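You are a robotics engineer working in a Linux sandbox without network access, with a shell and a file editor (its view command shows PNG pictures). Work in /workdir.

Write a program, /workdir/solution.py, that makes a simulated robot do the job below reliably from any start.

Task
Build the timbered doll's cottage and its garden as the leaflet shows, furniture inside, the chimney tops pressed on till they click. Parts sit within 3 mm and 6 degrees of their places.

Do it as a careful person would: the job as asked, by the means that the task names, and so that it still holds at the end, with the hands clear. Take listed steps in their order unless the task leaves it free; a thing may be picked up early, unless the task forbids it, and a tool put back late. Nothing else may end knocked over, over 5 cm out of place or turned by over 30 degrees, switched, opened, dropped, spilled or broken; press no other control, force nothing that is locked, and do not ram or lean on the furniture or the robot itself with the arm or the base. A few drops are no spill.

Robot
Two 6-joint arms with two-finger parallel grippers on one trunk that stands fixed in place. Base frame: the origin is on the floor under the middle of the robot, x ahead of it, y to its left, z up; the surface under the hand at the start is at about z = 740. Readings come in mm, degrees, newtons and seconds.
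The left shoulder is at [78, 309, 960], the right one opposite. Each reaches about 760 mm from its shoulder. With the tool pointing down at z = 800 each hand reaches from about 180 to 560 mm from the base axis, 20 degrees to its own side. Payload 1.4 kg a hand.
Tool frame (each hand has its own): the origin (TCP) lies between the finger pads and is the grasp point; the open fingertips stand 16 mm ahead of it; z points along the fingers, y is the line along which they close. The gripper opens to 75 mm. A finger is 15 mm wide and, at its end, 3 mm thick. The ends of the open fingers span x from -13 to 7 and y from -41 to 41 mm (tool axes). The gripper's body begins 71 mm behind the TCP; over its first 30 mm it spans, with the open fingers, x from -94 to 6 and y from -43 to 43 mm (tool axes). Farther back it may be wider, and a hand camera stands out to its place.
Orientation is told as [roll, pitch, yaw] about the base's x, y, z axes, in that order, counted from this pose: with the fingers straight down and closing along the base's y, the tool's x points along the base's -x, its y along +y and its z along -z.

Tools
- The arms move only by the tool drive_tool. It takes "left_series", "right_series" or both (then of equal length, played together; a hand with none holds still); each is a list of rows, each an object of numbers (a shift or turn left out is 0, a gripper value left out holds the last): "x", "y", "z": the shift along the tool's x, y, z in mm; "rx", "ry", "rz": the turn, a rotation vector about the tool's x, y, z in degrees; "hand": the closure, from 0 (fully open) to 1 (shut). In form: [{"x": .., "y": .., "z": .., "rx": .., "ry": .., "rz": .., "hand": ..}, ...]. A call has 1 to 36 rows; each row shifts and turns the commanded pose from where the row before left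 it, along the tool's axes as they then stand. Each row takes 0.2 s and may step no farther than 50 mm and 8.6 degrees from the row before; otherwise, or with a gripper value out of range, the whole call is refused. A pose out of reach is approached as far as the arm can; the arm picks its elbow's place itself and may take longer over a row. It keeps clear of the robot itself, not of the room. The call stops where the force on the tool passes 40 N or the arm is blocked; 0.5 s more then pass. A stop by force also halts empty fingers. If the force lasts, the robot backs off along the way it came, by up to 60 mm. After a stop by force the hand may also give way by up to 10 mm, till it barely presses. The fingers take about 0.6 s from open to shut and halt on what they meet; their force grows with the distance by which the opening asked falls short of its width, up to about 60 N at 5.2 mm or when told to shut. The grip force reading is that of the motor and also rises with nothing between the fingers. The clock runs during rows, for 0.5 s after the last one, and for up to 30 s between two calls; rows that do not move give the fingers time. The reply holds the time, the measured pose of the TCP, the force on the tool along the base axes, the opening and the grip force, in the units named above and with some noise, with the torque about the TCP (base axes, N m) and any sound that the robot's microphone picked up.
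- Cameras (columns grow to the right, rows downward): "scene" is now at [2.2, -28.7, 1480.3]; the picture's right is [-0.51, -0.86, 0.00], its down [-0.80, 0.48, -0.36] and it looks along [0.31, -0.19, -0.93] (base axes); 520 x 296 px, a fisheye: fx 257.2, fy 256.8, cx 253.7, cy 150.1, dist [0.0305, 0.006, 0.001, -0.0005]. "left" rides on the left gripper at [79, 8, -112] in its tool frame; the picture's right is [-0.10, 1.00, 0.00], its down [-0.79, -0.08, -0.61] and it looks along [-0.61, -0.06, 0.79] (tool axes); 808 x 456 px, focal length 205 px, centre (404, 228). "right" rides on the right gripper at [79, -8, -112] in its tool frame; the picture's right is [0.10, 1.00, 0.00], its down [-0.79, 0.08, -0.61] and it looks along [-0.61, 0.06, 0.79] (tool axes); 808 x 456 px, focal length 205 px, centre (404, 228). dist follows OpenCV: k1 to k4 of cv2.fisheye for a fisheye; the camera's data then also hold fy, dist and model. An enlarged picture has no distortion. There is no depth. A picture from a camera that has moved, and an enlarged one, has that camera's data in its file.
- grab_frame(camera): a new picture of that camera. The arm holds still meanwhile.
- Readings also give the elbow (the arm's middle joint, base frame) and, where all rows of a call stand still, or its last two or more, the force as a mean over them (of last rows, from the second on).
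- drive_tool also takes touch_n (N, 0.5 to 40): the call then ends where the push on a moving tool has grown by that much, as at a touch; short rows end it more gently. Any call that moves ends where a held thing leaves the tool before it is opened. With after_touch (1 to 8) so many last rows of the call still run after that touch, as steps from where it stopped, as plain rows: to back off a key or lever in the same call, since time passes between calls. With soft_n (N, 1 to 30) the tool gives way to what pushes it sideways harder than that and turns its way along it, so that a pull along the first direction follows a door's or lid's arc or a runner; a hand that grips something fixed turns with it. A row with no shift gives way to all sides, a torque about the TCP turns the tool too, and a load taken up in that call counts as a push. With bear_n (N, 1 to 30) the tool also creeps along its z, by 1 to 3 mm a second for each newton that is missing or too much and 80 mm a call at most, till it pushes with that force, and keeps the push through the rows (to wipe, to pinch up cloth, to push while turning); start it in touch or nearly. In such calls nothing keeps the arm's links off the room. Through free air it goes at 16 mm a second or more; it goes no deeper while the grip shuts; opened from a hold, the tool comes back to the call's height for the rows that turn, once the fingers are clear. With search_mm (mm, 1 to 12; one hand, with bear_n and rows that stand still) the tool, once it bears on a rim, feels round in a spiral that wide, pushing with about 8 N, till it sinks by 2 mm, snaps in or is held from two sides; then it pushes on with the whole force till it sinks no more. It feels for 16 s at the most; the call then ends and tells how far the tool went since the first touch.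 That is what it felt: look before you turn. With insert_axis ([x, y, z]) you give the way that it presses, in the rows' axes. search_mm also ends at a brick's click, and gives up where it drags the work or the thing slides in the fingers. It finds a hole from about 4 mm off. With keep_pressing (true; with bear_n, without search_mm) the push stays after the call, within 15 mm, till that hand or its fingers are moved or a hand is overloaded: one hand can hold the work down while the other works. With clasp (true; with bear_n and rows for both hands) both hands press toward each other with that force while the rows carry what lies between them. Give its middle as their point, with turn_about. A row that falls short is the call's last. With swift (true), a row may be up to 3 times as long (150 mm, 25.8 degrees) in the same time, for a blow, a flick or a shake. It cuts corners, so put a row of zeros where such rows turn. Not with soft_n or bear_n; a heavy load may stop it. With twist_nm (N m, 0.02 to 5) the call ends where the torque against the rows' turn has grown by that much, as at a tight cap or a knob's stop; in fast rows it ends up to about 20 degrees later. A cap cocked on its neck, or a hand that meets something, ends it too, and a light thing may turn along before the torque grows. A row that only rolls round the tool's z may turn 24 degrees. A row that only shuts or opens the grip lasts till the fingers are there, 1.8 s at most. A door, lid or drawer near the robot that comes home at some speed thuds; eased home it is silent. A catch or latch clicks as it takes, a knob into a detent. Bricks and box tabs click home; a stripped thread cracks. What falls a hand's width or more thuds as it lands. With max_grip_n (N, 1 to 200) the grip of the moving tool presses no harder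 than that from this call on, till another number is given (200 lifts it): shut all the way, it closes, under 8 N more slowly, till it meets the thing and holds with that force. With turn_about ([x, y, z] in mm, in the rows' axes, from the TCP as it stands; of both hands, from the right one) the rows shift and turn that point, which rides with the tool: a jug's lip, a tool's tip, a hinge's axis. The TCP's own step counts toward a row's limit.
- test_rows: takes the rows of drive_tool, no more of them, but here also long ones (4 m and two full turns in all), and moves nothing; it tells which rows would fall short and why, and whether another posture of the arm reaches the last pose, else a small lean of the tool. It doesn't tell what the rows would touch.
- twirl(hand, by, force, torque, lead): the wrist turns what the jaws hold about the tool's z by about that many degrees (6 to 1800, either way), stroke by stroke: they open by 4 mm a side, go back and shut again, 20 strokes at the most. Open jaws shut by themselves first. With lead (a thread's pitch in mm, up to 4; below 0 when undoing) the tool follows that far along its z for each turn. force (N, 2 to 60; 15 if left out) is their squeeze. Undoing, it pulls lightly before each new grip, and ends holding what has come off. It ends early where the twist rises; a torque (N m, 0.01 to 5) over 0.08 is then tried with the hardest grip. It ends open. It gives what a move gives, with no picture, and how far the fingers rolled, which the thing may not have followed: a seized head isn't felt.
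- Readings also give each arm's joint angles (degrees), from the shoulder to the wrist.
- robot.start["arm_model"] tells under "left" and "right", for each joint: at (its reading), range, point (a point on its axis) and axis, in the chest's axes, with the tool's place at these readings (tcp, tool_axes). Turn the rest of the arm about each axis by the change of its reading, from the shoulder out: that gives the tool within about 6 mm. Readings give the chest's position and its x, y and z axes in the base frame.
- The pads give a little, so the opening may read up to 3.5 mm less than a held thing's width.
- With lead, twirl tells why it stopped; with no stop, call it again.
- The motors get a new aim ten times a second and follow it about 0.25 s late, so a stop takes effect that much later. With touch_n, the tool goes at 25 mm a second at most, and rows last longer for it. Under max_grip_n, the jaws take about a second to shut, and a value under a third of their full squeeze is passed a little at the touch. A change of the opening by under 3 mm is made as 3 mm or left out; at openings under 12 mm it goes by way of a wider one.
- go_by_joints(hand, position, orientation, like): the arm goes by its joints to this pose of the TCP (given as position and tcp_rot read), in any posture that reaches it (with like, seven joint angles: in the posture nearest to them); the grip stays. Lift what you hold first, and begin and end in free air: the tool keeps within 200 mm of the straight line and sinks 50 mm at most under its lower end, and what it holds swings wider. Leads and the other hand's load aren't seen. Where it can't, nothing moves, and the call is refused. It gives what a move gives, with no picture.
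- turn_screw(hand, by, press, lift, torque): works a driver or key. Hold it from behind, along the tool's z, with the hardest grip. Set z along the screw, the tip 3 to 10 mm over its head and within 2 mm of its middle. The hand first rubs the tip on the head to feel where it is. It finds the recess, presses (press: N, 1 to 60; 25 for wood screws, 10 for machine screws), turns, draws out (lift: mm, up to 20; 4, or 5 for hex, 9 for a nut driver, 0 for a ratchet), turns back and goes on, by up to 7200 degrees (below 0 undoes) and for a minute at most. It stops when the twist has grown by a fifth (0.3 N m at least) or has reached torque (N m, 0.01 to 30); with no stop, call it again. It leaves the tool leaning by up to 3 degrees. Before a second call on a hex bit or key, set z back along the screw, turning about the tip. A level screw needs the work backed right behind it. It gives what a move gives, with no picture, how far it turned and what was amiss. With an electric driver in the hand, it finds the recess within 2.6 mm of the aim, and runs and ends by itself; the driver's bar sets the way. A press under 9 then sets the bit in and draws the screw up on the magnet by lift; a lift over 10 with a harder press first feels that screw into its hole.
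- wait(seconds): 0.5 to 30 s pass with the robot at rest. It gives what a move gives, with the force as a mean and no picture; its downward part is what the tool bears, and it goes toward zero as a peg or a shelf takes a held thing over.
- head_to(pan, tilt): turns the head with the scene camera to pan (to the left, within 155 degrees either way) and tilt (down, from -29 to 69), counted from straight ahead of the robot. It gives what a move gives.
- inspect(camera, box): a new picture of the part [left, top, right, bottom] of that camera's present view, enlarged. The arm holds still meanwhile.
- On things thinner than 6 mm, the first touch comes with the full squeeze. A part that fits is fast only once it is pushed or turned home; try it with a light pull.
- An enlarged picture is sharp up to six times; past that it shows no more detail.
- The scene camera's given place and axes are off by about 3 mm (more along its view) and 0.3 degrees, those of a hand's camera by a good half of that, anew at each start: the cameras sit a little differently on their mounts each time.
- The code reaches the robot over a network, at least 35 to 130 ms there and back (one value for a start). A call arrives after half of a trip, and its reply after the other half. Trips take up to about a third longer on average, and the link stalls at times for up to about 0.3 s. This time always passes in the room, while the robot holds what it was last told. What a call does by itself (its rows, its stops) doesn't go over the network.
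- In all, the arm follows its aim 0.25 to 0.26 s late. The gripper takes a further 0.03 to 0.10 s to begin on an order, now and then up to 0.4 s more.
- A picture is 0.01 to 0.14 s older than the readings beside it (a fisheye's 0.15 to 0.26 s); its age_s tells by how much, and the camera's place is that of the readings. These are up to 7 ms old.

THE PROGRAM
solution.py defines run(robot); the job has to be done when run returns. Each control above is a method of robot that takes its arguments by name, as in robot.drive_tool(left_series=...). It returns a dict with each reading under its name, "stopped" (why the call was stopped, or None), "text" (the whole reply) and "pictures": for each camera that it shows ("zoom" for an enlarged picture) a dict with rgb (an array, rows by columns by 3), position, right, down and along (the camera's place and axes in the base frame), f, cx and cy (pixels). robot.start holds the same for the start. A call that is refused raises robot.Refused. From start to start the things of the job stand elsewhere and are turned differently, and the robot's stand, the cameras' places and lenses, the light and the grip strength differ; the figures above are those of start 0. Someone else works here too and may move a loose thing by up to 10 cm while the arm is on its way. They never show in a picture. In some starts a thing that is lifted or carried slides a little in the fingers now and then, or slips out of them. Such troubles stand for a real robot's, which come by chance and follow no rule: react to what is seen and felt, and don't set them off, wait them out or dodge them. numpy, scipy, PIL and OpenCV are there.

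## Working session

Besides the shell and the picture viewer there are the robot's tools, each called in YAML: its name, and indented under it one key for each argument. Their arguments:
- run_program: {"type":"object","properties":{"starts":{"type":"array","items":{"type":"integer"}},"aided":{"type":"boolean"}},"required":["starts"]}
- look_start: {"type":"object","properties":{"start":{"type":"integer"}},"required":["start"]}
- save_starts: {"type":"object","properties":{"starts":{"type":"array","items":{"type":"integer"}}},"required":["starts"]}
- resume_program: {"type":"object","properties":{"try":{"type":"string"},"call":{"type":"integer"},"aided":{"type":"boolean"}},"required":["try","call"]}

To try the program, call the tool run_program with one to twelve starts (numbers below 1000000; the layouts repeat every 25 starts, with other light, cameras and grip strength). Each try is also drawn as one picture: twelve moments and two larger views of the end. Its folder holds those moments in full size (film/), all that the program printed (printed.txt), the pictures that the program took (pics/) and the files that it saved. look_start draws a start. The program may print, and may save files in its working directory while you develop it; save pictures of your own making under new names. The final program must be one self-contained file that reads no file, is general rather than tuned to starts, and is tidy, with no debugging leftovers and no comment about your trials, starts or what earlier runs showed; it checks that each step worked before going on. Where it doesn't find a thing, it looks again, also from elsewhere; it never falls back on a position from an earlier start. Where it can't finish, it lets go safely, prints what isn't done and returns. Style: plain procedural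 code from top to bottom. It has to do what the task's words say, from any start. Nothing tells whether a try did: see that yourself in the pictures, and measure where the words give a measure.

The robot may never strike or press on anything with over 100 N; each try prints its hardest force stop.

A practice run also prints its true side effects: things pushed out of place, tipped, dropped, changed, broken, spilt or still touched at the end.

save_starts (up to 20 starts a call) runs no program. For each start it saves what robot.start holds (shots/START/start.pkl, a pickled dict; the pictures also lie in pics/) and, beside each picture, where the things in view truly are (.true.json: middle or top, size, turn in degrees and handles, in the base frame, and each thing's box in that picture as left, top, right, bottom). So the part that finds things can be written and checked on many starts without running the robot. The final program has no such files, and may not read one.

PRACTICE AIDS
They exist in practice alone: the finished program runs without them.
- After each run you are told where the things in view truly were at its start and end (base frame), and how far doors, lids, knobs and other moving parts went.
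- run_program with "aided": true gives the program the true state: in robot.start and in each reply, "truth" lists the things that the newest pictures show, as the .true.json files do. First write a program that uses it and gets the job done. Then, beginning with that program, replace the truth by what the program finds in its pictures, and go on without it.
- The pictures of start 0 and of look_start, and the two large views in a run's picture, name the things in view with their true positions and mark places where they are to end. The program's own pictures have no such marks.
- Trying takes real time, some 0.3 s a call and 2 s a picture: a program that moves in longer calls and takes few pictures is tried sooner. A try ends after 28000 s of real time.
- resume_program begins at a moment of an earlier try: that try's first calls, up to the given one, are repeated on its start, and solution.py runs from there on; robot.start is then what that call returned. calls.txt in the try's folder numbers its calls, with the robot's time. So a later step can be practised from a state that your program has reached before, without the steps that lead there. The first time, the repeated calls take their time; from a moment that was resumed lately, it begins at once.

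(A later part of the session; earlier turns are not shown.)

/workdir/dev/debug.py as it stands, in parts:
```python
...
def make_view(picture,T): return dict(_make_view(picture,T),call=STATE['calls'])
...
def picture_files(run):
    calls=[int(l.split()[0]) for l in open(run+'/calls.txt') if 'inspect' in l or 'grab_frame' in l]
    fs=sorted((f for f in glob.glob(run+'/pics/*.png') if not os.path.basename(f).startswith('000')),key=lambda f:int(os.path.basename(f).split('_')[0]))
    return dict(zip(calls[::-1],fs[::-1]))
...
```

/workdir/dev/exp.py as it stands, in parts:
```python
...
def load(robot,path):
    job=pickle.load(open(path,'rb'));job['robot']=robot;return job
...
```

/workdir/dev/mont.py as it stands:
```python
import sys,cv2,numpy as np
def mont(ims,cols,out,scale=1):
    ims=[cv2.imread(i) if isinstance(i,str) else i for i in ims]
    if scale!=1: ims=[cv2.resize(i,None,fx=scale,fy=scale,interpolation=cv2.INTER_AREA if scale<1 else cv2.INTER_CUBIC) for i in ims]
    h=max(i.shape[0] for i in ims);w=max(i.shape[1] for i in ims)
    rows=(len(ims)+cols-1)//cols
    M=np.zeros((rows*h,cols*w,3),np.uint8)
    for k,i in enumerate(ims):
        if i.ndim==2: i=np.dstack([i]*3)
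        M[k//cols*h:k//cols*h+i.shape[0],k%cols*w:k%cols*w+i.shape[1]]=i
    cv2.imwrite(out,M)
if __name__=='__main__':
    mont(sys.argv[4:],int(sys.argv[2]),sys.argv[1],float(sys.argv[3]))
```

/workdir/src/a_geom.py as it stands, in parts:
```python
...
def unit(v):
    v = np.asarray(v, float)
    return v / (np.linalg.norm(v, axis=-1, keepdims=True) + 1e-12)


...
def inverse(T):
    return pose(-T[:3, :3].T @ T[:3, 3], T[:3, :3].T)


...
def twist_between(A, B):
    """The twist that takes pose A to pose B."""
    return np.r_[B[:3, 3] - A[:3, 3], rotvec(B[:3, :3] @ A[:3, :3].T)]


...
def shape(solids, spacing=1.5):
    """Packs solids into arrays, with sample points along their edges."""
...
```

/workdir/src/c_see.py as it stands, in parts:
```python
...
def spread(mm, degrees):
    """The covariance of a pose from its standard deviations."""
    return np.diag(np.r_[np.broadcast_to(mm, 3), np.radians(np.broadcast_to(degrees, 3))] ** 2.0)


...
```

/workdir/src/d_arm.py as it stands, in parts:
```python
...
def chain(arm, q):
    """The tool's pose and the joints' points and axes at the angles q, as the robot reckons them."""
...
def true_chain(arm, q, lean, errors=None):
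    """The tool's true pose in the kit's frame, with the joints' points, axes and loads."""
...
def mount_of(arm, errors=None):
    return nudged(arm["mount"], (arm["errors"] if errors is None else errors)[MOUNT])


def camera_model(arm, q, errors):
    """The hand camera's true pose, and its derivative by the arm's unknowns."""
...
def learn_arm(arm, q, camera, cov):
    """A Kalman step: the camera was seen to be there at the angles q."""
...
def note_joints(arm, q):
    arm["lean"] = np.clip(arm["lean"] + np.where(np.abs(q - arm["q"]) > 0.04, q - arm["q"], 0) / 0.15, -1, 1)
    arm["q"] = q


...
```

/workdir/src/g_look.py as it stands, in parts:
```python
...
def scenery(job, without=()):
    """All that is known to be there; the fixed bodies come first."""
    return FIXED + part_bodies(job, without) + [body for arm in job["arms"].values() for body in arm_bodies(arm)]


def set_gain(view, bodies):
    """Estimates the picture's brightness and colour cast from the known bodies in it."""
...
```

```bash
cd /workdir && cat > dev/looks.py <<'E'
from lib import *
import json,re
# looks.py RUN : refit the camera of every hand picture of a run -> RUN/looks.pkl
def run_looks(run,upto=9999):
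    run='/workdir/runs/'+run;files=picture_files(run)
    jobs={int(os.path.basename(f)[3:-4]):f for f in glob.glob(run+'/job*.pkl')};first=pickle.load(open(jobs[min(jobs)],'rb'))
    moves={}
    for l in open(run+'/moves.txt'):
        w=l.split();moves[int(w[0])]=(w[2],np.array(re.search(r'q \[(.*?)\]',l).group(1).split(),float),float(w[-1]))
    arms=first['arms'];out=[]
    for call in range(1,min(upto,max(files))+1):
        if call in moves: h,q,w=moves[call];note_joints(arms[h],q);arms[h]['width']=w
        if call not in files or call<7: continue
        P=json.load(open(files[call][:-3]+'json'));P['rgb']=cv2.imread(files[call])[...,::-1]
        if P['rgb'].shape[1]!=808: continue
        h=min(HANDS,key=lambda h:np.linalg.norm((chain(arms[h],arms[h]['q'])[0]@arms[h]['mount'])[:3,3]-P['position']));arm=arms[h]
        job=pickle.load(open(jobs[min([c for c in jobs if c>=call] or [max(jobs)])],'rb'));job['arms']={k:dict(a,held=None) for k,a in arms.items()}
        view=make_view(P,camera_model(arm,arm['q'],arm['errors'])[0]);bodies=scenery(job);set_gain(view,bodies)
        best=max((fit([view],bodies,range(len(FIXED)),view['T'],spread(6,1.5),True,(8,5,3,2),s) for s in (0,40)),key=lambda r:r[2])
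        out.append(dict(call=call,hand=h,q=arm['q'].copy(),lean=arm['lean'].copy(),T=best[0],sure=best[1],found=best[2],f=P['f']))
        d=twist_between(view['T'],best[0]);print(call,h,'f %.0f found %.2f'%(P['f'],best[2]),d[:3],np.degrees(d[3:]),'sd',np.sqrt(np.diag(best[1]))[:3],arm['q'].round())
    pickle.dump((first['arms'],out),open(run+'/looks.pkl','wb'))
if __name__=='__main__': run_looks(sys.argv[1],int(sys.argv[2]) if len(sys.argv)>2 else 9999)
E
time python3 dev/looks.py 033_start1 186 | grep left | cut -c1-170
```

```text
8 left f 205 found 0.83 [ 0.53  0.49 -0.12] [0.02 0.04 0.04] sd [0.69 0.54 0.32] [ -1.   3. 114.  36.  66.  68.]
9 left f 456 found 0.88 [0.46 0.47 0.32] [0.05 0.05 0.07] sd [0.3  0.34 0.24] [ -1.   3. 114.  36.  66.  68.]
11 left f 205 found 0.84 [ 0.46  0.12 -0.45] [ 0.02 -0.01  0.  ] sd [0.44 0.38 0.45] [ 22.  -6. 124.  28.  83.  44.]
12 left f 792 found 0.93 [ 0.27  0.09 -0.8 ] [-0.   -0.05  0.03] sd [0.14 0.23 0.2 ] [ 22.  -6. 124.  28.  83.  44.]
14 left f 205 found 0.83 [-0.39  0.21 -0.31] [-0.05 -0.03  0.04] sd [0.58 0.56 0.35] [ 16.  -5. 121.  28.  80. -56.]
15 left f 736 found 0.88 [ 0.1  -0.07  0.21] [0.03 0.05 0.04] sd [0.22 0.18 0.25] [ 16.  -5. 121.  28.  80. -56.]
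17 left f 205 found 0.84 [-0.53 -0.02 -0.13] [ 0.03 -0.09 -0.1 ] sd [0.79 0.64 0.64] [33. 11. 92. 51. 93. 84.]
18 left f 584 found 0.88 [-0.13  0.17  0.61] [-0.05  0.03 -0.09] sd [0.27 0.34 0.27] [33. 11. 92. 51. 93. 84.]
20 left f 205 found 0.81 [-0.69 -0.16 -0.83] [ 0.02 -0.17 -0.03] sd [0.44 0.41 0.44] [ 16.   2. 111.  38.  79. -16.]
21 left f 736 found 0.93 [-0.05 -0.02  0.27] [ 0.08  0.03 -0.04] sd [0.18 0.19 0.23] [ 16.   2. 111.  38.  79. -16.]
23 left f 205 found 0.81 [ 0.27  0.09 -0.34] [-0.06  0.02  0.  ] sd [0.95 0.7  0.29] [ 33.  14.  89.  51. 100. -90.]
24 left f 544 found 0.83 [ 0.24 -0.37 -0.1 ] [0.04 0.02 0.04] sd [0.3  0.36 0.15] [ 33.  14.  89.  51. 100. -90.]
47 left f 365 found 0.91 [ 2.26  1.34 -1.62] [-0.14  0.37  0.06] sd [2.01 1.42 0.57] [-46.  15. 102.  54.  82.  98.]
48 left f 804 found 0.94 [ 2.53  4.36 -2.12] [-0.69  0.42  0.1 ] sd [2.36 2.84 0.49] [-46.  15. 102.  54.  82.  98.]
49 left f 1192 found 0.83 [-0.93  1.58 -3.84] [-0.08 -0.37  0.05] sd [1.99 2.83 1.3 ] [-46.  15. 102.  54.  82.  98.]
51 left f 406 found 0.91 [ 1.26  1.63 -0.63] [-0.01 -0.26 -0.01] sd [0.33 0.44 0.11] [-22.  16. 103.  58.  79.  93.]
52 left f 382 found 0.91 [ 1.26  1.89 -0.68] [-0.08 -0.28 -0.03] sd [0.35 0.47 0.11] [-22.  16. 103.  58.  79.  93.]
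53 left f 1227 found 0.92 [2.87 1.2  0.07] [-0.03  0.02  0.09] sd [0.89 0.64 0.64] [-22.  16. 103.  58.  79.  93.]
55 left f 410 found 0.88 [ 1.65  0.18 -0.18] [-0.1  -0.12 -0.02] sd [0.2  0.24 0.08] [11. 25. 90. 59. 78. 96.]
56 left f 1227 found 0.98 [ 0.69  0.   -0.32] [-0.03 -0.27 -0.07] sd [5.13 6.   5.83] [11. 25. 90. 59. 78. 96.]
57 left f 806 found 0.86 [ 1.92 -0.22 -0.34] [-0.08 -0.13 -0.06] sd [0.25 0.23 0.13] [11. 25. 90. 59. 78. 96.]
58 left f 946 found 0.85 [ 2.14 -0.48 -0.51] [-0.07 -0.1  -0.05] sd [0.24 0.24 0.12] [11. 25. 90. 59. 78. 96.]
75 left f 205 found 0.83 [ 0.58  0.25 -3.37] [-0.07 -0.41  0.09] sd [0.37 0.21 0.26] [-15.  46.  75.  62.  96. -25.]
76 left f 1090 found 0.89 [-0.   -0.22 -0.01] [-0.05 -0.    0.18] sd [6.   4.09 6.  ] [-15.  46.  75.  62.  96. -25.]
86 left f 205 found 0.86 [-1.42  0.14 -2.75] [0.08 0.14 0.01] sd [0.16 0.2  0.15] [ 14.  56.  58.  58.  81. 108.]
88 left f 1027 found 0.77 [-1.68  0.34 -2.79] [ 0.01  0.08 -0.  ] sd [0.22 0.23 0.13] [ 14.  56.  58.  58.  81. 108.]
93 left f 1022 found 0.84 [-2.07  0.99 -1.91] [-0.09 -0.06 -0.13] sd [0.25 0.31 0.15] [ 14.  57.  57.  58.  81. 108.]
96 left f 992 found 0.79 [-2.56  0.95  0.13] [-0.55 -0.09 -0.11] sd [0.26 0.32 0.15] [ 14.  58.  58.  56.  81. 108.]
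101 left f 1062 found 0.70 [-2.62  0.12 -3.  ] [-0.18  0.    0.19] sd [0.26 0.27 0.14] [ 13.  56.  55.  62.  80. 107.]
106 left f 205 found 0.83 [-0.83 -0.27 -2.14] [-0.12  0.07 -0.02] sd [0.41 0.24 0.54] [-21.  49.  70.  49.  73. -68.]
107 left f 944 found 0.70 [-1.94 -0.87 -2.69] [-0.03 -0.36 -0.01] sd [0.33 0.27 0.34] [-21.  49.  70.  49.  73. -68.]
119 left f 205 found 0.88 [-4.13  1.07 -2.96] [ 0.21 -0.02 -0.03] sd [0.15 0.12 0.13] [ 32.  58.  54.  44. 101.  35.]
121 left f 863 found 0.77 [-3.87  1.09 -2.95] [0.1  0.14 0.11] sd [0.08 0.08 0.09] [ 32.  58.  54.  44. 101.  35.]
126 left f 935 found 0.78 [-3.46  1.47 -2.56] [-0.    0.07  0.19] sd [0.08 0.08 0.08] [ 32.  59.  54.  43. 101.  35.]
134 left f 935 found 0.80 [-3.4   0.64 -2.25] [-0.07  0.02  0.2 ] sd [0.08 0.08 0.08] [ 31.  58.  55.  42. 100.  35.]
140 left f 926 found 0.77 [-3.09  1.33 -1.9 ] [-0.04 -0.02  0.19] sd [0.08 0.08 0.07] [ 31.  59.  55.  43. 101.  35.]
148 left f 916 found 0.71 [-3.69  1.32 -2.46] [ 0.02 -0.05  0.24] sd [0.08 0.08 0.08] [ 32.  60.  52.  45. 102.  35.]
151 left f 935 found 0.70 [-4.04  0.95 -1.69] [ 0.08 -0.04  0.17] sd [0.08 0.09 0.08] [ 32.  61.  53.  44. 102.  35.]
156 left f 925 found 0.77 [-3.19  1.24 -3.47] [-0.07  0.05  0.19] sd [0.09 0.09 0.1 ] [ 33.  56.  54.  47. 102.  36.]
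161 left f 205 found 0.70 [-7.91  1.64 -3.59] [-0.21 -0.21 -0.03] sd [0.26 0.27 0.31] [ 13.  67.  42.  71. 110. -72.]
162 left f 449 found 0.57 [-8.25  1.67 -3.25] [-0.22 -0.33 -0.06] sd [0.46 0.53 0.23] [ 13.  67.  42.  71. 110. -72.]
163 left f 563 found 0.62 [-8.14  1.37 -3.2 ] [-0.15 -0.31 -0.03] sd [0.66 1.38 0.45] [ 13.  67.  42.  71. 110. -72.]
164 left f 767 found 0.63 [-8.35  1.45 -3.23] [-0.17 -0.35 -0.07] sd [0.95 0.8  0.49] [ 13.  67.  42.  71. 110. -72.]
165 left f 1227 found 0.27 [1.45 1.78 1.77] [ 0.46 -0.66 -0.15] sd [3.6  3.42 1.4 ] [ 13.  67.  42.  71. 110. -72.]
166 left f 1016 found 0.45 [-1.6   0.    3.18] [ 0.57 -1.53 -0.1 ] sd [3.15 6.   1.71] [ 13.  67.  42.  71. 110. -72.]
167 left f 1230 found 0.51 [-4.17 -0.34  2.13] [-0.32  0.    0.08] sd [2.98 2.24 3.1 ] [ 13.  67.  42.  71. 110. -72.]
168 left f 1227 found 0.29 [-0.14 -0.06  1.71] [-0.09 -1.06 -0.38] sd [1.69 2.29 1.28] [ 13.  67.  42.  71. 110. -72.]
171 left f 302 found 0.87 [-0.53 -0.22 -2.69] [-0.44 -0.27 -0.06] sd [0.26 0.26 0.12] [ 48.  40.  73.  68. 110. -61.]
173 left f 463 found 0.74 [ 1.14 -1.33 -2.52] [-0.4  -0.58 -0.11] sd [0.29 0.39 0.11] [ 29.  33.  87.  67. 116. -49.]
176 left f 205 found 0.76 [-7.96  1.6  -4.26] [-0.32 -0.16 -0.02] sd [0.27 0.29 0.31] [ 13.  66.  42.  71. 111. -72.]
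177 left f 514 found 0.73 [-8.23  1.68 -4.02] [-0.33 -0.24 -0.01] sd [0.62 0.78 0.31] [ 13.  66.  42.  71. 111. -72.]
178 left f 467 found 0.34 [ 4.62  1.29 -3.62] [-0.16  0.41 -0.1 ] sd [1.5  1.32 0.96] [ 13.  66.  42.  71. 111. -72.]
179 left f 673 found 0.29 [-1.22 -0.88  2.16] [-0.07 -1.26 -0.38] sd [1.48 2.52 1.18] [ 13.  66.  42.  71. 111. -72.]
180 left f 717 found 0.71 [-8.42  1.31 -4.06] [-0.22 -0.27 -0.03] sd [0.51 0.84 0.31] [ 13.  66.  42.  71. 111. -72.]
181 left f 494 found 0.36 [ 3.71 -1.28 -1.9 ] [ 0.63  0.16 -0.1 ] sd [0.89 0.94 0.57] [ 13.  66.  42.  71. 111. -72.]
182 left f 974 found 0.34 [-1.1   0.56  2.22] [ 0.09 -1.27 -0.16] sd [1.01 1.51 0.65] [ 13.  66.  42.  71. 111. -72.]
183 left f 1230 found 0.33 [-3.25  1.95  3.11] [-0.29 -1.83 -0.05] sd [1.1  1.95 0.67] [ 13.  66.  42.  71. 111. -72.]
184 left f 1227 found 0.62 [ 1.98 -0.    7.36] [-0.1  -0.41 -0.03] sd [4.08 6.   2.  ] [ 13.  66.  42.  71. 111. -72.]
185 left f 434 found 0.36 [ 5.32  0.47 -3.92] [ 0.11  0.66 -0.19] sd [1.37 1.21 0.91] [ 13.  66.  42.  71. 111. -72.]
real	1m2.278s
user	1m0.988s
sys	0m1.164s
```

```bash
cd /workdir && (python3 dev/looks.py 033_start13 > /tmp/l13.txt & python3 dev/looks.py 033_start0 205 > /tmp/l0.txt; wait); cat > dev/t.py <<'E'
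from lib import *
def batch(arm,L,extra,show=False):
    a=dict(arm);n=30;rows=[]
    e=arm['errors'].copy();doubt=ARM_DOUBT.copy();doubt[24:27]=.5
    x=None
    for it in range(3):
        HH=[];rr=[];W=[]
        for o in L:
            a['lean']=o['lean'];C,H=camera_model(a,o['q'],e);T,P,A,load=true_chain(a,o['q'],o['lean'],e);J=H[:,6:12]
            cols=[H];sd=[doubt];dq=np.radians(o['q']-[0,40,75,60,90,0])
            if 'gain' in extra: cols.append(J*dq);sd.append([1.]*6)
            if 'sin' in extra: cols+= [J*np.sin(dq),J*np.cos(dq)];sd+=[[.5]*6]*2
            if 'sin2' in extra: cols+= [J*np.sin(2*dq),J*np.cos(2*dq)];sd+=[[.3]*6]*2
            if 'len' in extra: cols.append(np.array([np.r_[unit(P[k+1]-P[k]),0,0,0] for k in (1,2,3)]).T);sd.append([2.]*3)
            if 'sag' in extra: cols.append(J*load);sd.append([.1,.5,.5,2,2,2])
            if 'bl' in extra: cols.append(J*np.tanh(load*3));sd.append([.2]*6)
            HH.append(np.hstack(cols));rr.append(twist_between(C,o['T'])+H@e);W.append(np.linalg.inv(o['sure']+MODEL_NOISE))
        sd=np.concatenate(sd);w=np.ones(len(L))
        for k in range(5):
            N=np.diag(sd**-2.)+sum(ww*h.T@m@h for h,m,ww in zip(HH,W,w));x=np.linalg.solve(N,sum(ww*h.T@m@r for h,m,r,ww in zip(HH,W,rr,w)))
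            res=[r-h@x for h,r in zip(HH,rr)];chi=np.array([r@m@r for r,m in zip(res,W)]);w=1/(1+chi/25)
        e=x[:30]
    ev=(25*np.log1p(chi/25)).sum()+((x/sd)**2).sum()+np.linalg.slogdet(N)[1]+2*np.log(sd).sum()
    print('  ',extra,'ev %.0f'%ev,'med chi %.1f max %.0f'%(np.median(chi),chi.max()),'off',x[6:12],'sag',x[12:18],'bl',x[18:24] if not extra else '',x[30:])
    if show:
        for o,r,c in zip(L,res,chi):
            if c>14: print('      ',o['call'],r[:3],np.degrees(r[3:]),'%.0f'%c)
for run in ('033_start1','033_start13','033_start0'):
    arms,out=pickle.load(open('/workdir/runs/%s/looks.pkl'%run,'rb'))
    for h in HANDS:
        L=[o for o in out if o['hand']==h and o['found']>.65];print(run,h,len(L))
        for extra in ((),('gain',),('len',),('sin',),('sag',),('gain','len')): batch(arms[h],L,extra,show=False)
E
python3 dev/t.py | cut -c1-260
```

```text
033_start1 left 45
   () ev 1056 med chi 25.4 max 385 off [-0.39  0.8   0.59  4.27 -1.15 -4.73] sag [ 0.    0.02  0.15  0.13  1.44 -0.  ] bl [0.16 0.07 0.06 0.01 0.02 0.02] []
   ('gain',) ev 823 med chi 11.7 max 220 off [-0.48  4.29 -0.58  4.14 -1.15 -4.84] sag [ 0.   -0.34  0.4   0.18 -0.01 -0.  ] bl  [-0.2   1.74 -0.74 -0.02 -0.66  0.04]
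   ('len',) ev 718 med chi 7.6 max 136 off [-0.62  0.93 -1.37  6.25 -1.13 -4.89] sag [ 0.    0.02  0.03  0.37  1.02 -0.  ] bl  [-3.06 -2.35 -2.82]
   ('sin',) ev 746 med chi 9.9 max 115 off [-0.6   1.45  2.72  3.04 -1.   -4.78] sag [ 0.   -0.12  0.16  0.63  0.27 -0.  ] bl  [-0.24  0.16 -1.03  0.87 -0.63  0.04  0.15  0.77 -2.17  0.89 -0.16 -0.04]
   ('sag',) ev 1060 med chi 25.0 max 374 off [-0.4   0.83  0.25  4.45 -1.15 -4.74] sag [ 0.    0.    0.02  0.    0.1  -0.  ] bl  [ 0.    0.02  0.17  0.08  1.62 -0.  ]
   ('gain', 'len') ev 712 med chi 9.2 max 71 off [-0.62  3.13 -2.84  6.16 -1.16 -4.88] sag [ 0.   -0.18  0.29  0.59  0.05 -0.  ] bl  [-0.02  1.82  0.57  0.67 -0.54  0.01 -5.42 -2.23 -1.13]
033_start1 right 34
   () ev 441 med chi 5.5 max 61 off [-0.41  0.04 -0.46  4.5  -2.26 -0.84] sag [0.   0.03 0.08 0.   0.2  0.  ] bl [ 0.16 -0.01 -0.07 -0.02  0.12 -0.  ] []
   ('gain',) ev 434 med chi 5.2 max 58 off [-0.28  0.95 -0.34  4.14 -2.34 -0.8 ] sag [ 0.    0.01 -0.    0.46 -0.06  0.  ] bl  [-0.23  0.2   0.29  0.43 -0.32  0.05]
   ('len',) ev 437 med chi 5.2 max 55 off [-0.39  0.35 -0.03  4.5  -2.27 -0.8 ] sag [ 0.    0.   -0.01  0.05  0.22  0.  ] bl  [ 1.97 -0.9  -0.34]
   ('sin',) ev 423 med chi 5.0 max 51 off [-0.05  0.52 -0.21  4.34 -2.47 -0.79] sag [0.   0.03 0.01 0.43 0.09 0.  ] bl  [-0.35  0.09  0.3   0.58 -0.25  0.04 -0.23  0.08 -0.21 -0.16  0.17  0.18]
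   ('sag',) ev 450 med chi 5.4 max 60 off [-0.41  0.01 -0.59  4.51 -2.25 -0.84] sag [ 0.    0.    0.01 -0.    0.01  0.  ] bl  [ 0.    0.03  0.1  -0.01  0.2   0.  ]
   ('gain', 'len') ev 428 med chi 4.5 max 62 off [-0.22  0.31 -0.31  4.07 -2.35 -0.69] sag [ 0.    0.08 -0.01  0.57 -0.08  0.  ] bl  [-0.23 -0.05  0.57  0.63 -0.35  0.05  0.18 -1.36  1.76]
033_start13 left 73
   () ev 586 med chi 4.9 max 39 off [ 0.55 -0.74  0.05 -1.73  2.6   2.7 ] sag [0.   0.05 0.05 0.19 0.66 0.  ] bl [ 0.14  0.03 -0.   -0.01  0.03  0.04] []
   ('gain',) ev 602 med chi 4.7 max 36 off [ 0.59 -1.08  0.24 -1.88  2.6   2.7 ] sag [0.   0.09 0.01 0.33 0.68 0.  ] bl  [-0.07 -0.27  0.07  0.21  0.01 -0.02]
   ('len',) ev 575 med chi 4.2 max 38 off [ 0.54 -0.57  0.1  -1.67  2.62  2.69] sag [0.   0.03 0.   0.23 0.59 0.  ] bl  [ 0.14 -1.16 -0.08]
   ('sin',) ev 592 med chi 4.3 max 29 off [ 0.77 -1.52  0.44 -2.12  2.18  2.71] sag [0.   0.13 0.02 0.25 0.38 0.  ] bl  [-0.14 -0.54  0.02  0.03 -0.25 -0.02 -0.22  0.02 -0.33  0.3   0.48 -0.06]
   ('sag',) ev 596 med chi 5.0 max 39 off [ 0.55 -0.75  0.04 -1.72  2.6   2.7 ] sag [0.   0.   0.   0.01 0.04 0.  ] bl  [0.   0.05 0.05 0.18 0.64 0.  ]
   ('gain', 'len') ev 584 med chi 3.3 max 33 off [ 0.55 -1.12  0.31 -1.87  2.64  2.7 ] sag [ 0.    0.1  -0.04  0.47  0.69  0.  ] bl  [ 0.03 -0.31  0.18  0.36  0.06 -0.03 -0.18 -1.59  0.08]
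033_start13 right 72
   () ev 809 med chi 7.4 max 58 off [ 0.75  0.3   0.14 -2.7   2.08 -2.31] sag [ 0.    0.05 -0.01  0.3   0.97  0.  ] bl [ 0.12  0.03 -0.02 -0.01  0.05  0.02] []
   ('gain',) ev 839 med chi 7.2 max 60 off [ 0.75  0.08  0.15 -2.69  2.09 -2.3 ] sag [ 0.    0.07 -0.01  0.3   0.79 -0.  ] bl  [ 0.01 -0.13  0.03  0.01 -0.08 -0.02]
   ('len',) ev 822 med chi 7.5 max 58 off [ 0.75  0.31  0.13 -2.71  2.08 -2.31] sag [ 0.    0.05 -0.    0.3   0.98  0.  ] bl  [ 0.01  0.06 -0.06]
   ('sin',) ev 797 med chi 7.8 max 48 off [ 0.95 -0.04 -0.03 -2.48  1.38 -2.25] sag [ 0.    0.08  0.05  0.25  0.75 -0.  ] bl  [-0.08 -0.17  0.    0.15 -0.35 -0.06 -0.24  0.09 -0.15 -0.22  0.74 -0.08]
   ('sag',) ev 815 med chi 7.4 max 58 off [ 0.75  0.3   0.14 -2.7   2.08 -2.31] sag [ 0.    0.   -0.    0.02  0.06  0.  ] bl  [ 0.    0.05 -0.01  0.29  0.94  0.  ]
   ('gain', 'len') ev 847 med chi 7.2 max 61 off [ 0.74 -0.03 -0.06 -2.63  2.1  -2.3 ] sag [ 0.    0.09 -0.01  0.36  0.8  -0.  ] bl  [ 0.03 -0.07  0.21  0.13 -0.06 -0.02 -0.77 -0.36  0.31]
033_start0 left 44
   () ev 450 med chi 4.8 max 33 off [ 0.33  0.36  0.55 -2.52  1.97  0.32] sag [0.   0.04 0.02 0.34 0.57 0.  ] bl [ 0.13  0.03 -0.01 -0.04  0.05  0.01] []
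   ('gain',) ev 471 med chi 4.9 max 31 off [ 0.36  0.57  0.06 -2.39  1.95  0.32] sag [0.   0.03 0.08 0.23 0.56 0.  ] bl  [-0.11  0.1   0.08 -0.12 -0.02  0.01]
   ('len',) ev 444 med chi 4.3 max 29 off [ 0.32  0.68  0.5  -2.46  1.99  0.29] sag [ 0.    0.02 -0.02  0.37  0.53  0.  ] bl  [ 0.54 -0.98 -1.11]
   ('sin',) ev 451 med chi 3.8 max 32 off [ 0.48  0.49  0.34 -2.15  1.42  0.35] sag [0.   0.07 0.07 0.28 0.36 0.  ] bl  [-0.14 -0.11  0.06  0.09 -0.27  0.02 -0.11 -0.25 -0.29 -0.26  0.56 -0.02]
   ('sag',) ev 459 med chi 4.8 max 33 off [ 0.33  0.36  0.55 -2.52  1.97  0.32] sag [0.   0.   0.   0.02 0.03 0.  ] bl  [0.   0.04 0.02 0.33 0.56 0.  ]
   ('gain', 'len') ev 469 med chi 4.5 max 30 off [ 0.33  0.35 -0.03 -2.29  1.99  0.31] sag [0.   0.06 0.04 0.35 0.52 0.  ] bl  [-0.    0.05  0.27  0.04 -0.01  0.01 -0.55 -1.24 -0.31]
033_start0 right 41
   () ev 435 med chi 4.1 max 77 off [-0.1   0.06 -0.18 -3.38 -0.44 -3.51] sag [0.   0.05 0.05 0.37 0.81 0.  ] bl [0.13 0.02 0.04 0.01 0.06 0.02] []
   ('gain',) ev 454 med chi 4.2 max 76 off [-0.07  0.46 -0.28 -3.51 -0.45 -3.5 ] sag [ 0.    0.02  0.07  0.45  0.2  -0.  ] bl  [-0.11  0.17  0.02  0.16 -0.36 -0.  ]
   ('len',) ev 442 med chi 4.0 max 76 off [-0.1   0.1  -0.22 -3.32 -0.43 -3.51] sag [0.   0.05 0.03 0.37 0.79 0.  ] bl  [-0.1  -0.53 -0.12]
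   ('sin',) ev 449 med chi 3.7 max 76 off [ 0.06  0.37  0.14 -3.5  -1.03 -3.48] sag [ 0.    0.03  0.04  0.46  0.19 -0.  ] bl  [-0.14  0.13 -0.    0.21 -0.49  0.01 -0.16 -0.04 -0.25 -0.04  0.6  -0.01]
   ('sag',) ev 443 med chi 4.2 max 77 off [-0.1   0.07 -0.19 -3.38 -0.44 -3.51] sag [0.   0.   0.   0.02 0.05 0.  ] bl  [0.   0.04 0.05 0.35 0.8  0.  ]
   ('gain', 'len') ev 459 med chi 4.1 max 75 off [-0.07  0.25 -0.67 -3.48 -0.45 -3.47] sag [ 0.    0.04  0.12  0.54  0.21 -0.  ] bl  [-0.08  0.24  0.27  0.35 -0.35 -0.   -1.03 -0.75  0.93]
```

```bash
cd /workdir && cat > dev/t.py <<'E'
from lib import *
np.set_printoptions(precision=2)
for run in ('033_start1','033_start13','033_start0'):
    arms,out=pickle.load(open('/workdir/runs/%s/looks.pkl'%run,'rb'))
    for h in HANDS:
        a=arms[h];print(run,h,a['points'].ravel(),a['tool'][:3,3]);print('     ',(a['axes']*1000).round().ravel(),a['mount'][:3,3],a['errors'][24:27],a['errors'][:3],np.degrees(a['errors'][3:6]))
E
python3 dev/t.py | cut -c1-260
```

```text
033_start1 left [  60.    300.    919.1    80.01  299.97  960.     80.02  300.   1224.04  324.98  300.02 1284.03  364.49  300.   1210.02  325.    300.04 1174.71] [ 281.    300.05 1043.73]
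      [    0.     0. -1000.    -0.  1000.     0.    -0.  1000.    -0.    -0.  1000.    -0.  1000.     0.     0.     0.     0.  1000.] [  78.42    7.61 -112.2 ] [-0.11  0.19 -0.  ] [28.74 -4.71 -5.5 ] [ 0.33 -0.71  0.17]
033_start1 right [  60.   -300.    919.1    79.97 -299.95  960.     79.99 -299.94 1223.99  324.98 -299.94 1284.    364.49 -300.05 1210.03  325.01 -300.03 1174.7 ] [ 280.99 -300.06 1043.7 ]
      [    0.     0.  1000.    -0.  1000.     0.    -0.  1000.    -0.    -0.  1000.    -0. -1000.     0.    -0.     0.     0. -1000.] [  80.74   -7.07 -113.49] [ 0.57 -0.16  0.07] [20.61 -4.45 -3.84] [-0.88 -0.78 -0.18]
033_start13 left [  60.    300.    919.1    79.99  300.02  960.     79.95  300.   1224.04  325.    299.98 1283.97  364.51  299.97 1209.98  324.98  300.02 1174.67] [ 281.06  299.99 1043.71]
      [    0.     0. -1000.    -0.  1000.     0.    -0.  1000.     0.    -0.  1000.    -0.  1000.     0.     0.    -0.    -0.  1000.] [  76.08    8.8  -111.12] [ 0.39  0.15 -0.01] [-9.29  3.01  2.74] [ 0.19  0.04 -0.03]
033_start13 right [  60.   -300.    919.1    79.98 -300.01  960.     80.   -299.95 1224.03  325.07 -299.94 1283.98  364.57 -299.98 1210.03  324.96 -299.99 1174.68] [ 280.96 -299.95 1043.75]
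      [    0.     0.  1000.    -0.  1000.     0.    -0.  1000.     0.    -0.  1000.     0. -1000.    -0.    -0.    -0.    -0. -1000.] [  78.06   -6.59 -112.04] [ 0.53 -0.05 -0.1 ] [-11.12   7.37   1.56] [ 0.3  -0.27 -0.02]
033_start0 left [  60.    300.    919.1    80.    300.01  960.     80.01  300.01 1224.02  324.99  299.99 1284.02  364.52  300.02 1210.    325.05  299.98 1174.71] [ 281.04  299.94 1043.68]
      [    0.     0. -1000.     0.  1000.     0.     0.  1000.     0.     0.  1000.    -0.  1000.    -0.    -0.     0.     0.  1000.] [  79.78    6.89 -112.62] [-1.28  0.05 -1.85] [-11.6    0.25   2.26] [ 0.27 -0.3   0.03]
033_start0 right [  60.   -300.    919.1    79.95 -300.    960.     79.99 -299.95 1224.03  324.98 -299.98 1284.08  364.51 -299.98 1210.03  324.97 -300.05 1174.78] [ 280.99 -299.97 1043.72]
      [    0.     0.  1000.     0.  1000.     0.     0.  1000.    -0.     0.  1000.    -0. -1000.     0.    -0.     0.     0. -1000.] [  78.33   -6.84 -110.42] [ 0.49 -0.06 -0.16] [-18.52   2.2    4.25] [-0.12 -0.24 -0.03]
```

```bash
cd /workdir && cat > dev/t2.py <<'E'
src=open('/workdir/dev/t.py').read()
E
cat > dev/batch.py <<'E'
from lib import *
def batch(arm,L,extra,show=False):
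    a=dict(arm);e=arm['errors'].copy();doubt=ARM_DOUBT.copy();doubt[24:27]=.5
    for it in range(3):
        HH=[];rr=[];W=[]
        for o in L:
            a['lean']=o['lean'];C,H=camera_model(a,o['q'],e);T,P,A,load=true_chain(a,o['q'],o['lean'],e);J=H[:,6:12]
            cols=[H];sd=[doubt];dq=np.radians(o['q']-[0,40,75,60,90,0])
            if 'gain' in extra: cols.append(J*dq);sd.append([1.]*6)
            if 'sin' in extra: cols+= [J*np.sin(dq),J*np.cos(dq)];sd+=[[.5]*6]*2
            if 'len' in extra: cols.append(np.array([np.r_[unit(P[k+1]-P[k]),0,0,0] for k in (1,2,3)]).T);sd.append([2.]*3)
            if 'scale' in extra: cols.append(np.r_[C[:3,3]-[-30,0,10],0,0,0][:,None]/100);sd.append([1.])
            if 'bl' in extra: cols.append(J*np.tanh(load*3));sd.append([.3]*6)
            if 'geo' in extra:
                for k in (1,2,3,4):
                    u=unit(P[k+1]-P[k]);v=np.cross(A[k],u);w=np.cross(u,v);cols.append(np.array([np.r_[u,0,0,0],np.r_[w,0,0,0],np.r_[np.cross(u,C[:3,3]-P[k]),u]/57.3,np.r_[np.cross(v,C[:3,3]-P[k]),v]/57.3]).T);sd.append([1.5,1.5,.3,.3])
            HH.append(np.hstack(cols));rr.append(twist_between(C,o['T'])+H@e);W.append(np.linalg.inv(o['sure']+MODEL_NOISE))
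        sd=np.concatenate(sd);w=np.ones(len(L))
        for k in range(5):
            N=np.diag(sd**-2.)+sum(ww*h.T@m@h for h,m,ww in zip(HH,W,w));x=np.linalg.solve(N,sum(ww*h.T@m@r for h,m,r,ww in zip(HH,W,rr,w)))
            res=[r-h@x for h,r in zip(HH,rr)];chi=np.array([r@m@r for r,m in zip(res,W)]);w=1/(1+chi/25)
        e=x[:30]
    ev=(25*np.log1p(chi/25)).sum()+((x/sd)**2).sum()+np.linalg.slogdet(N)[1]+2*np.log(sd).sum()
    print('  ',extra,'ev %.0f'%ev,'med chi %.1f max %.0f'%(np.median(chi),chi.max()),'off',x[6:12],'sag',x[12:18],'bl',x[18:24] if not extra else '',x[30:])
    if show:
        for o,r,c in zip(L,res,chi): print('      ',o['call'],r[:3],np.degrees(r[3:]),'%.0f'%c,o['q'].round(),true_chain(a,o['q'],o['lean'],e)[3].round(1))
E
cat > dev/t.py <<'E'
from batch import *
arms,out=pickle.load(open('/workdir/runs/033_start1/looks.pkl','rb'));h='left'
L=[o for o in out if o['hand']==h and o['found']>.65]
for extra in (('scale',),('bl',),('geo',),('geo','scale'),('len','bl')): batch(arms[h],L,extra)
batch(arms[h],L,('len',),True)
E
python3 dev/t.py | cut -c1-260
```

```text
   ('scale',) ev 721 med chi 8.5 max 141 off [-0.61  0.79 -1.83  6.13 -1.13 -4.89] sag [ 0.    0.03  0.17  0.28  0.88 -0.  ] bl  [-1.21]
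   ('bl',) ev 1025 med chi 19.0 max 394 off [-0.39  0.83  0.59  3.8  -1.15 -4.72] sag [ 0.    0.01  0.14 -0.26  0.52 -0.  ] bl  [ 0.    0.02  0.01  0.84  0.38 -0.  ]
   ('geo',) ev 712 med chi 7.8 max 99 off [-0.55  0.85 -1.64  6.56 -1.22 -4.79] sag [ 0.    0.03  0.03  0.39  0.75 -0.  ] bl  [-3.46  0.14 -0.19 -0.03 -2.59  0.14  0.1  -0.24 -2.5   0.14  0.11  0.08 -0.54 -0.52 -0.08  0.01]
   ('geo', 'scale') ev 708 med chi 7.6 max 91 off [-0.55  0.86 -1.92  6.69 -1.22 -4.79] sag [ 0.    0.03  0.06  0.35  0.74 -0.  ] bl  [-0.71 -1.62  0.17 -0.19 -0.03 -1.06  0.17  0.1  -0.25 -1.98  0.17  0.12  0.08 -0.31 -0.13 -0.08  0.01]
   ('len', 'bl') ev 715 med chi 7.4 max 136 off [-0.62  0.96 -1.27  6.07 -1.13 -4.88] sag [ 0.    0.02  0.02  0.23  0.31 -0.  ] bl  [-2.97 -2.26 -2.97  0.    0.02 -0.03  0.26  0.3  -0.  ]
   ('len',) ev 718 med chi 7.6 max 136 off [-0.62  0.93 -1.37  6.25 -1.13 -4.89] sag [ 0.    0.02  0.03  0.37  1.02 -0.  ] bl  [-3.06 -2.35 -2.82]
       8 [-0.77  0.26 -0.59] [ 0.03 -0.06 -0.04] 4 [ -1.   3. 114.  36.  66.  68.] [ 0.   6.   5.6  0.9  0.2 -0. ]
       9 [-0.85  0.24 -0.15] [ 0.06 -0.05 -0.01] 6 [ -1.   3. 114.  36.  66.  68.] [ 0.   6.   5.6  0.9  0.2 -0. ]
       11 [-0.63  1.19 -1.41] [-0.14 -0.11 -0.12] 18 [ 22.  -6. 124.  28.  83.  44.] [0.  4.9 5.8 1.1 0.1 0. ]
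       12 [-0.82  1.16 -1.76] [-0.16 -0.15 -0.09] 38 [ 22.  -6. 124.  28.  83.  44.] [0.  4.9 5.8 1.1 0.1 0. ]
       14 [-0.46  0.38 -0.34] [ 0.04 -0.04 -0.  ] 3 [ 16.  -5. 121.  28.  80. -56.] [0.  5.1 5.8 1.1 0.1 0. ]
       15 [0.03 0.1  0.17] [ 0.13  0.05 -0.01] 3 [ 16.  -5. 121.  28.  80. -56.] [0.  5.1 5.8 1.1 0.1 0. ]
       17 [-0.14  0.1   0.28] [-0.03 -0.12 -0.19] 8 [33. 11. 92. 51. 93. 84.] [ 0.   7.3  5.7  0.9 -0.   0. ]
       18 [0.26 0.29 1.02] [-0.11 -0.01 -0.18] 13 [33. 11. 92. 51. 93. 84.] [ 0.   7.3  5.7  0.9 -0.   0. ]
       20 [-0.71  0.24 -0.84] [ 0.04 -0.17 -0.09] 6 [ 16.   2. 111.  38.  79. -16.] [0.  6.  5.7 1.  0.1 0. ]
       21 [-0.08  0.38  0.27] [ 0.1   0.04 -0.11] 7 [ 16.   2. 111.  38.  79. -16.] [0.  6.  5.7 1.  0.1 0. ]
       23 [ 1.68 -0.93  0.79] [0.07 0.06 0.01] 20 [ 33.  14.  89.  51. 100. -90.] [ 0.   7.6  5.7  0.9 -0.1 -0. ]
       24 [ 1.65 -1.39  1.03] [0.17 0.07 0.05] 35 [ 33.  14.  89.  51. 100. -90.] [ 0.   7.6  5.7  0.9 -0.1 -0. ]
       47 [ 1.82 -0.81 -0.39] [0.04 0.36 0.04] 3 [-46.  15. 102.  54.  82.  98.] [ 0.   7.2  5.2  0.5  0.1 -0. ]
       48 [ 2.09  2.21 -0.88] [-0.51  0.41  0.09] 7 [-46.  15. 102.  54.  82.  98.] [ 0.   7.2  5.2  0.5  0.1 -0. ]
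       49 [-1.36 -0.56 -2.6 ] [ 0.1  -0.38  0.04] 7 [-46.  15. 102.  54.  82.  98.] [ 0.   7.2  5.2  0.5  0.1 -0. ]
       51 [-0.63  0.07 -0.11] [ 0.05 -0.07  0.02] 3 [-22.  16. 103.  58.  79.  93.] [ 0.   7.1  5.   0.4  0.1 -0. ]
       52 [-0.62  0.32 -0.17] [-0.01 -0.09  0.01] 2 [-22.  16. 103.  58.  79.  93.] [ 0.   7.1  5.   0.4  0.1 -0. ]
       53 [ 0.98 -0.37  0.59] [0.04 0.21 0.12] 3 [-22.  16. 103.  58.  79.  93.] [ 0.   7.1  5.   0.4  0.1 -0. ]
       55 [0.52 0.21 0.62] [ 0.02  0.02 -0.03] 6 [11. 25. 90. 59. 78. 96.] [ 0.   8.5  5.1  0.4  0.1 -0. ]
       56 [-0.43  0.03  0.48] [ 0.1  -0.13 -0.08] 0 [11. 25. 90. 59. 78. 96.] [ 0.   8.5  5.1  0.4  0.1 -0. ]
       57 [ 0.8  -0.19  0.45] [ 0.05  0.01 -0.07] 7 [11. 25. 90. 59. 78. 96.] [ 0.   8.5  5.1  0.4  0.1 -0. ]
       58 [ 1.02 -0.46  0.29] [ 0.06  0.04 -0.06] 10 [11. 25. 90. 59. 78. 96.] [ 0.   8.5  5.1  0.4  0.1 -0. ]
       75 [1.07 0.27 0.16] [-0.08 -0.02  0.13] 14 [-15.  46.  75.  62.  96. -25.] [ 0.  10.4  4.7  0.1 -0.1 -0. ]
       76 [ 0.49 -0.2   3.52] [-0.06  0.39  0.22] 3 [-15.  46.  75.  62.  96. -25.] [ 0.  10.4  4.7  0.1 -0.1 -0. ]
       86 [ 0.55 -0.47 -0.54] [0.14 0.23 0.01] 14 [ 14.  56.  58.  58.  81. 108.] [ 0.  11.8  5.2  0.5  0.1 -0. ]
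       88 [ 0.29 -0.27 -0.58] [ 0.08  0.16 -0.  ] 7 [ 14.  56.  58.  58.  81. 108.] [ 0.  11.8  5.2  0.5  0.1 -0. ]
       93 [0.03 0.39 0.52] [-0.05  0.02 -0.11] 5 [ 14.  57.  57.  58.  81. 108.] [ 0.  11.9  5.2  0.5  0.1 -0. ]
       96 [-0.63  0.5   1.92] [-0.4  -0.01 -0.08] 39 [ 14.  58.  58.  56.  81. 108.] [ 0.  11.9  5.1  0.5  0.1 -0. ]
       101 [-0.31 -0.51 -0.46] [-0.05  0.03  0.23] 14 [ 13.  56.  55.  62.  80. 107.] [ 0.  11.7  5.2  0.5  0.1 -0. ]
       106 [ 1.7  -0.01  1.43] [-0.03  0.25 -0.05] 24 [-21.  49.  70.  49.  73. -68.] [ 0.  11.1  5.2  0.6  0.2  0. ]
       107 [ 0.59 -0.61  0.88] [ 0.06 -0.18 -0.04] 18 [-21.  49.  70.  49.  73. -68.] [ 0.  11.1  5.2  0.6  0.2  0. ]
       119 [-0.42 -0.23 -0.46] [ 0.13 -0.08 -0.13] 10 [ 32.  58.  54.  44. 101.  35.] [ 0.  12.3  5.6  0.9 -0.1  0. ]
       121 [-0.16 -0.2  -0.45] [0.01 0.09 0.02] 4 [ 32.  58.  54.  44. 101.  35.] [ 0.  12.3  5.6  0.9 -0.1  0. ]
       126 [ 0.17  0.28 -0.05] [-0.03  0.04  0.11] 4 [ 32.  59.  54.  43. 101.  35.] [ 0.  12.4  5.6  0.9 -0.1  0. ]
       134 [ 0.23 -0.47  0.47] [-0.1  -0.06  0.14] 11 [ 31.  58.  55.  42. 100.  35.] [ 0.  12.3  5.6  0.9 -0.1  0. ]
       140 [0.51 0.09 0.76] [-0.14 -0.07  0.14] 17 [ 31.  59.  55.  43. 101.  35.] [ 0.  12.4  5.6  0.9 -0.1  0. ]
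       148 [ 0.09 -0.04  0.19] [-0.03 -0.07  0.15] 5 [ 32.  60.  52.  45. 102.  35.] [ 0.  12.5  5.6  0.9 -0.1  0. ]
       151 [-0.41 -0.24  0.57] [ 0.06 -0.05  0.09] 8 [ 32.  61.  53.  44. 102.  35.] [ 0.  12.5  5.6  0.9 -0.1  0. ]
       156 [ 0.23  0.   -0.74] [-0.12  0.05  0.1 ] 11 [ 33.  56.  54.  47. 102.  36.] [ 0.  12.2  5.6  0.9 -0.1  0. ]
       161 [-3.64  0.84 -0.51] [0.09 0.12 0.02] 133 [ 13.  67.  42.  71. 110. -72.] [ 0.  12.3  5.   0.3 -0.2 -0. ]
       171 [ 0.17 -0.19 -0.73] [ 0.02 -0.06 -0.06] 7 [ 48.  40.  73.  68. 110. -61.] [ 0.  10.   5.   0.2 -0.2 -0. ]
       173 [ 0.35 -0.19 -0.44] [ 0.02 -0.17 -0.09] 11 [ 29.  33.  87.  67. 116. -49.] [ 0.   9.   4.6  0.  -0.3 -0. ]
       176 [-3.59  0.79 -0.9 ] [0.07 0.13 0.02] 136 [ 13.  66.  42.  71. 111. -72.] [ 0.  12.3  5.1  0.3 -0.2 -0. ]
       177 [-3.87  0.88 -0.65] [0.06 0.05 0.03] 124 [ 13.  66.  42.  71. 111. -72.] [ 0.  12.3  5.1  0.3 -0.2 -0. ]
       180 [-4.05  0.51 -0.69] [0.17 0.02 0.02] 130 [ 13.  66.  42.  71. 111. -72.] [ 0.  12.3  5.1  0.3 -0.2 -0. ]
```

```bash
cd /workdir && python3 - <<'E'
p='dev/batch.py';s=open(p).read()
s=s.replace("            if 'bl' in extra","""            if 'tool' in extra: cols.append(H[:,24:30]);sd.append([8,8,8,.02,.02,.02])
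            if 'sh' in extra: cols.append(np.array([np.r_[np.cross(A[1],Z),0,0,0],np.r_[A[1],0,0,0]]).T);sd.append([8,8])
            for k in range(6):
                if 'g%d'%k in extra: cols.append(J[:,k:k+1]*dq[k]);sd.append([4.])
                if 's%d'%k in extra: cols+=[J[:,k:k+1]*np.sin(dq[k]),J[:,k:k+1]*np.cos(dq[k])];sd.append([4.,4])
            if 'lin' in extra: cols.append(np.vstack([np.kron(np.eye(3),(T[:3,3]-[-50,0,100])/100),np.zeros((3,9))]));sd.append([1.]*9)
            if 'bl' in extra""")
open(p,'w').write(s)
E
cat > dev/t.py <<'E'
from batch import *
arms,out=pickle.load(open('/workdir/runs/033_start1/looks.pkl','rb'));h='left'
L=[o for o in out if o['hand']==h and o['found']>.65]
for extra in (('tool',),('sh',),('s0',),('s1',),('s2',),('s3',),('s4',),('lin',),('s1','s2'),('s2','s3'),('s1','s2','s3')): batch(arms[h],L,extra)
E
python3 dev/t.py | cut -c1-260
```

```text
   ('tool',) ev 1074 med chi 23.2 max 361 off [-0.38  0.82  0.42  4.32 -1.15 -3.59] sag [ 0.    0.02  0.17  0.11  1.56 -0.  ] bl  [0.1  2.7  1.17 0.   0.   0.02]
   ('sh',) ev 874 med chi 15.9 max 80 off [-0.73  1.74 -4.59  7.48 -1.14 -5.02] sag [ 0.   -0.03  0.4  -0.23  0.99 -0.  ] bl  [-7.65 -1.55]
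   ('s0',) ev 1057 med chi 22.4 max 311 off [-0.5   1.05 -0.11  4.78 -1.18 -4.73] sag [ 0.    0.01  0.17  0.04  1.5  -0.  ] bl  [-0.19  0.14]
   ('s1',) ev 1052 med chi 23.5 max 326 off [-0.41  2.54  0.15  4.59 -1.18 -4.74] sag [ 0.   -0.14  0.19  0.05  1.39 -0.  ] bl  [ 1.08 -0.18]
   ('s2',) ev 782 med chi 11.9 max 169 off [-0.51  1.38  3.03  4.14 -1.16 -4.8 ] sag [ 0.   -0.07  0.04  0.24  1.12 -0.  ] bl  [-1.08 -1.57]
   ('s3',) ev 1031 med chi 21.5 max 411 off [-0.37  1.01  1.08  0.95 -1.12 -4.68] sag [ 0.    0.01  0.19  0.66  1.38 -0.  ] bl  [0.53 2.28]
   ('s4',) ev 1055 med chi 24.7 max 372 off [-0.39  0.82  0.53  4.3  -0.67 -4.73] sag [ 0.    0.02  0.15  0.13  0.03 -0.  ] bl  [-0.93 -0.49]
   ('lin',) ev 721 med chi 7.6 max 78 off [-0.53  0.6  -1.93  6.58 -1.22 -4.77] sag [0.   0.03 0.14 0.25 0.96 0.  ] bl  [-1.76 -0.52  0.22 -0.1  -1.15 -0.31  0.4  -0.18 -0.33]
   ('s1', 's2') ev 778 med chi 12.5 max 161 off [-0.53  0.86  2.59  4.27 -1.17 -4.82] sag [ 0.   -0.17  0.23  0.12  1.16  0.  ] bl  [ 0.42  1.7  -1.23 -2.3 ]
   ('s2', 's3') ev 744 med chi 10.3 max 141 off [-0.46  1.58  5.1  -0.73 -1.13 -4.71] sag [ 0.   -0.07  0.01  1.08  1.13 -0.  ] bl  [-1.01 -2.62  1.18  3.39]
   ('s1', 's2', 's3') ev 723 med chi 10.4 max 130 off [-0.49  0.73  4.8  -1.42 -1.15 -4.74] sag [ 0.   -0.19  0.22  0.89  1.17 -0.  ] bl  [ 0.45  2.19 -1.19 -3.69  0.9   4.4 ]
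```

```bash
cd /workdir && cat > dev/t.py <<'E'
from lib import *
D={r:pickle.load(open('/workdir/runs/%s/looks.pkl'%r,'rb')) for r in ('033_start1','033_start13','033_start0')}
def replay(arm,L,walk,adapt,noise):
    a=dict(arm,errors=np.zeros(30),doubt=np.diag(ARM_DOUBT**2));a['doubt'][MOUNT,MOUNT]=spread(.3,.17);q=L[0]['q'];far=[];near=[]
    for i,o in enumerate(L):
        d=np.linalg.norm((o['q']-q)*LEVERS);q=o['q'];a['lean']=o['lean']
        a['doubt'][FOOT,FOOT]+=spread(*walk)*min(1,(d/300)**2)
        C,H=camera_model(a,q,a['errors']);r=twist_between(C,o['T']);S=H@a['doubt']@H.T+o['sure']+noise;chi=r@np.linalg.solve(S,r)
        tip=(C@inverse(mount_of(a)))[:3,3];e=np.linalg.norm(r[:3]+np.cross(r[3:],tip-C[:3,3]))
        if i>=12 and np.trace(o['sure'][:3,:3])<.4 and d>.5: (far if d>120 else near).append(e)
        if adapt and chi>30: a['doubt'][FOOT,FOOT]+=spread(np.linalg.norm(r[:3]),0.1)
        learn_arm(a,q,o['T'],o['sure']+noise)
    return far,near
for walk,adapt,noise in (((0,0),0,MODEL_NOISE),((0,0),1,MODEL_NOISE),((.5,.03),1,MODEL_NOISE),((1,.06),1,MODEL_NOISE),((1,.06),0,MODEL_NOISE),((2,.1),0,MODEL_NOISE)):
    s=''
    for r,(arms,out) in D.items():
        for h in HANDS:
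            far,near=replay(arms[h],[o for o in out if o['hand']==h and o['found']>.65],walk,adapt,noise)
            s+=' | %.2f(%.1f) %.2f'%(np.sqrt(np.mean(np.square(far))),max(far),np.sqrt(np.mean(np.square(near))))
    print(walk,adapt,s)
E
python3 dev/t.py | cut -c1-260
```

```text
(0, 0) 0  | 3.88(7.1) 2.45 | 0.92(1.5) nan | 0.70(1.3) 0.68 | 1.44(2.3) 1.09 | 1.13(2.3) 1.56 | 1.17(1.9) 1.01
(0, 0) 1  | 4.60(8.8) 1.67 | 1.15(1.5) nan | 0.94(1.8) 0.72 | 1.96(3.6) 1.03 | 1.13(2.3) 1.56 | 1.66(3.1) 1.11
(0.5, 0.03) 1  | 4.62(9.0) 1.62 | 1.53(2.1) nan | 1.33(2.1) 0.67 | 1.75(2.6) 0.90 | 1.64(3.3) 1.63 | 1.68(3.3) 1.45
(1, 0.06) 1  | 4.43(9.1) 1.67 | 2.08(3.0) nan | 1.78(3.2) 0.67 | 2.03(2.8) 0.85 | 1.87(3.6) 1.59 | 1.64(3.0) 1.45
(1, 0.06) 0  | 4.32(8.4) 1.38 | 2.12(3.1) nan | 1.78(3.2) 0.67 | 1.93(2.8) 0.85 | 1.87(3.6) 1.59 | 1.63(2.9) 1.45
(2, 0.1) 0  | 4.53(9.3) 1.43 | 2.88(3.8) nan | 2.28(4.4) 0.67 | 2.29(3.4) 0.82 | 2.06(3.8) 1.51 | 2.03(3.7) 1.42
numpy/_core/fromnumeric.py:3860: RuntimeWarning: Mean of empty slice.
  return _methods._mean(a, axis=axis, dtype=dtype,
numpy/_core/_methods.py:144: RuntimeWarning: invalid value encountered in scalar divide
  ret = ret.dtype.type(ret / rcount)
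```

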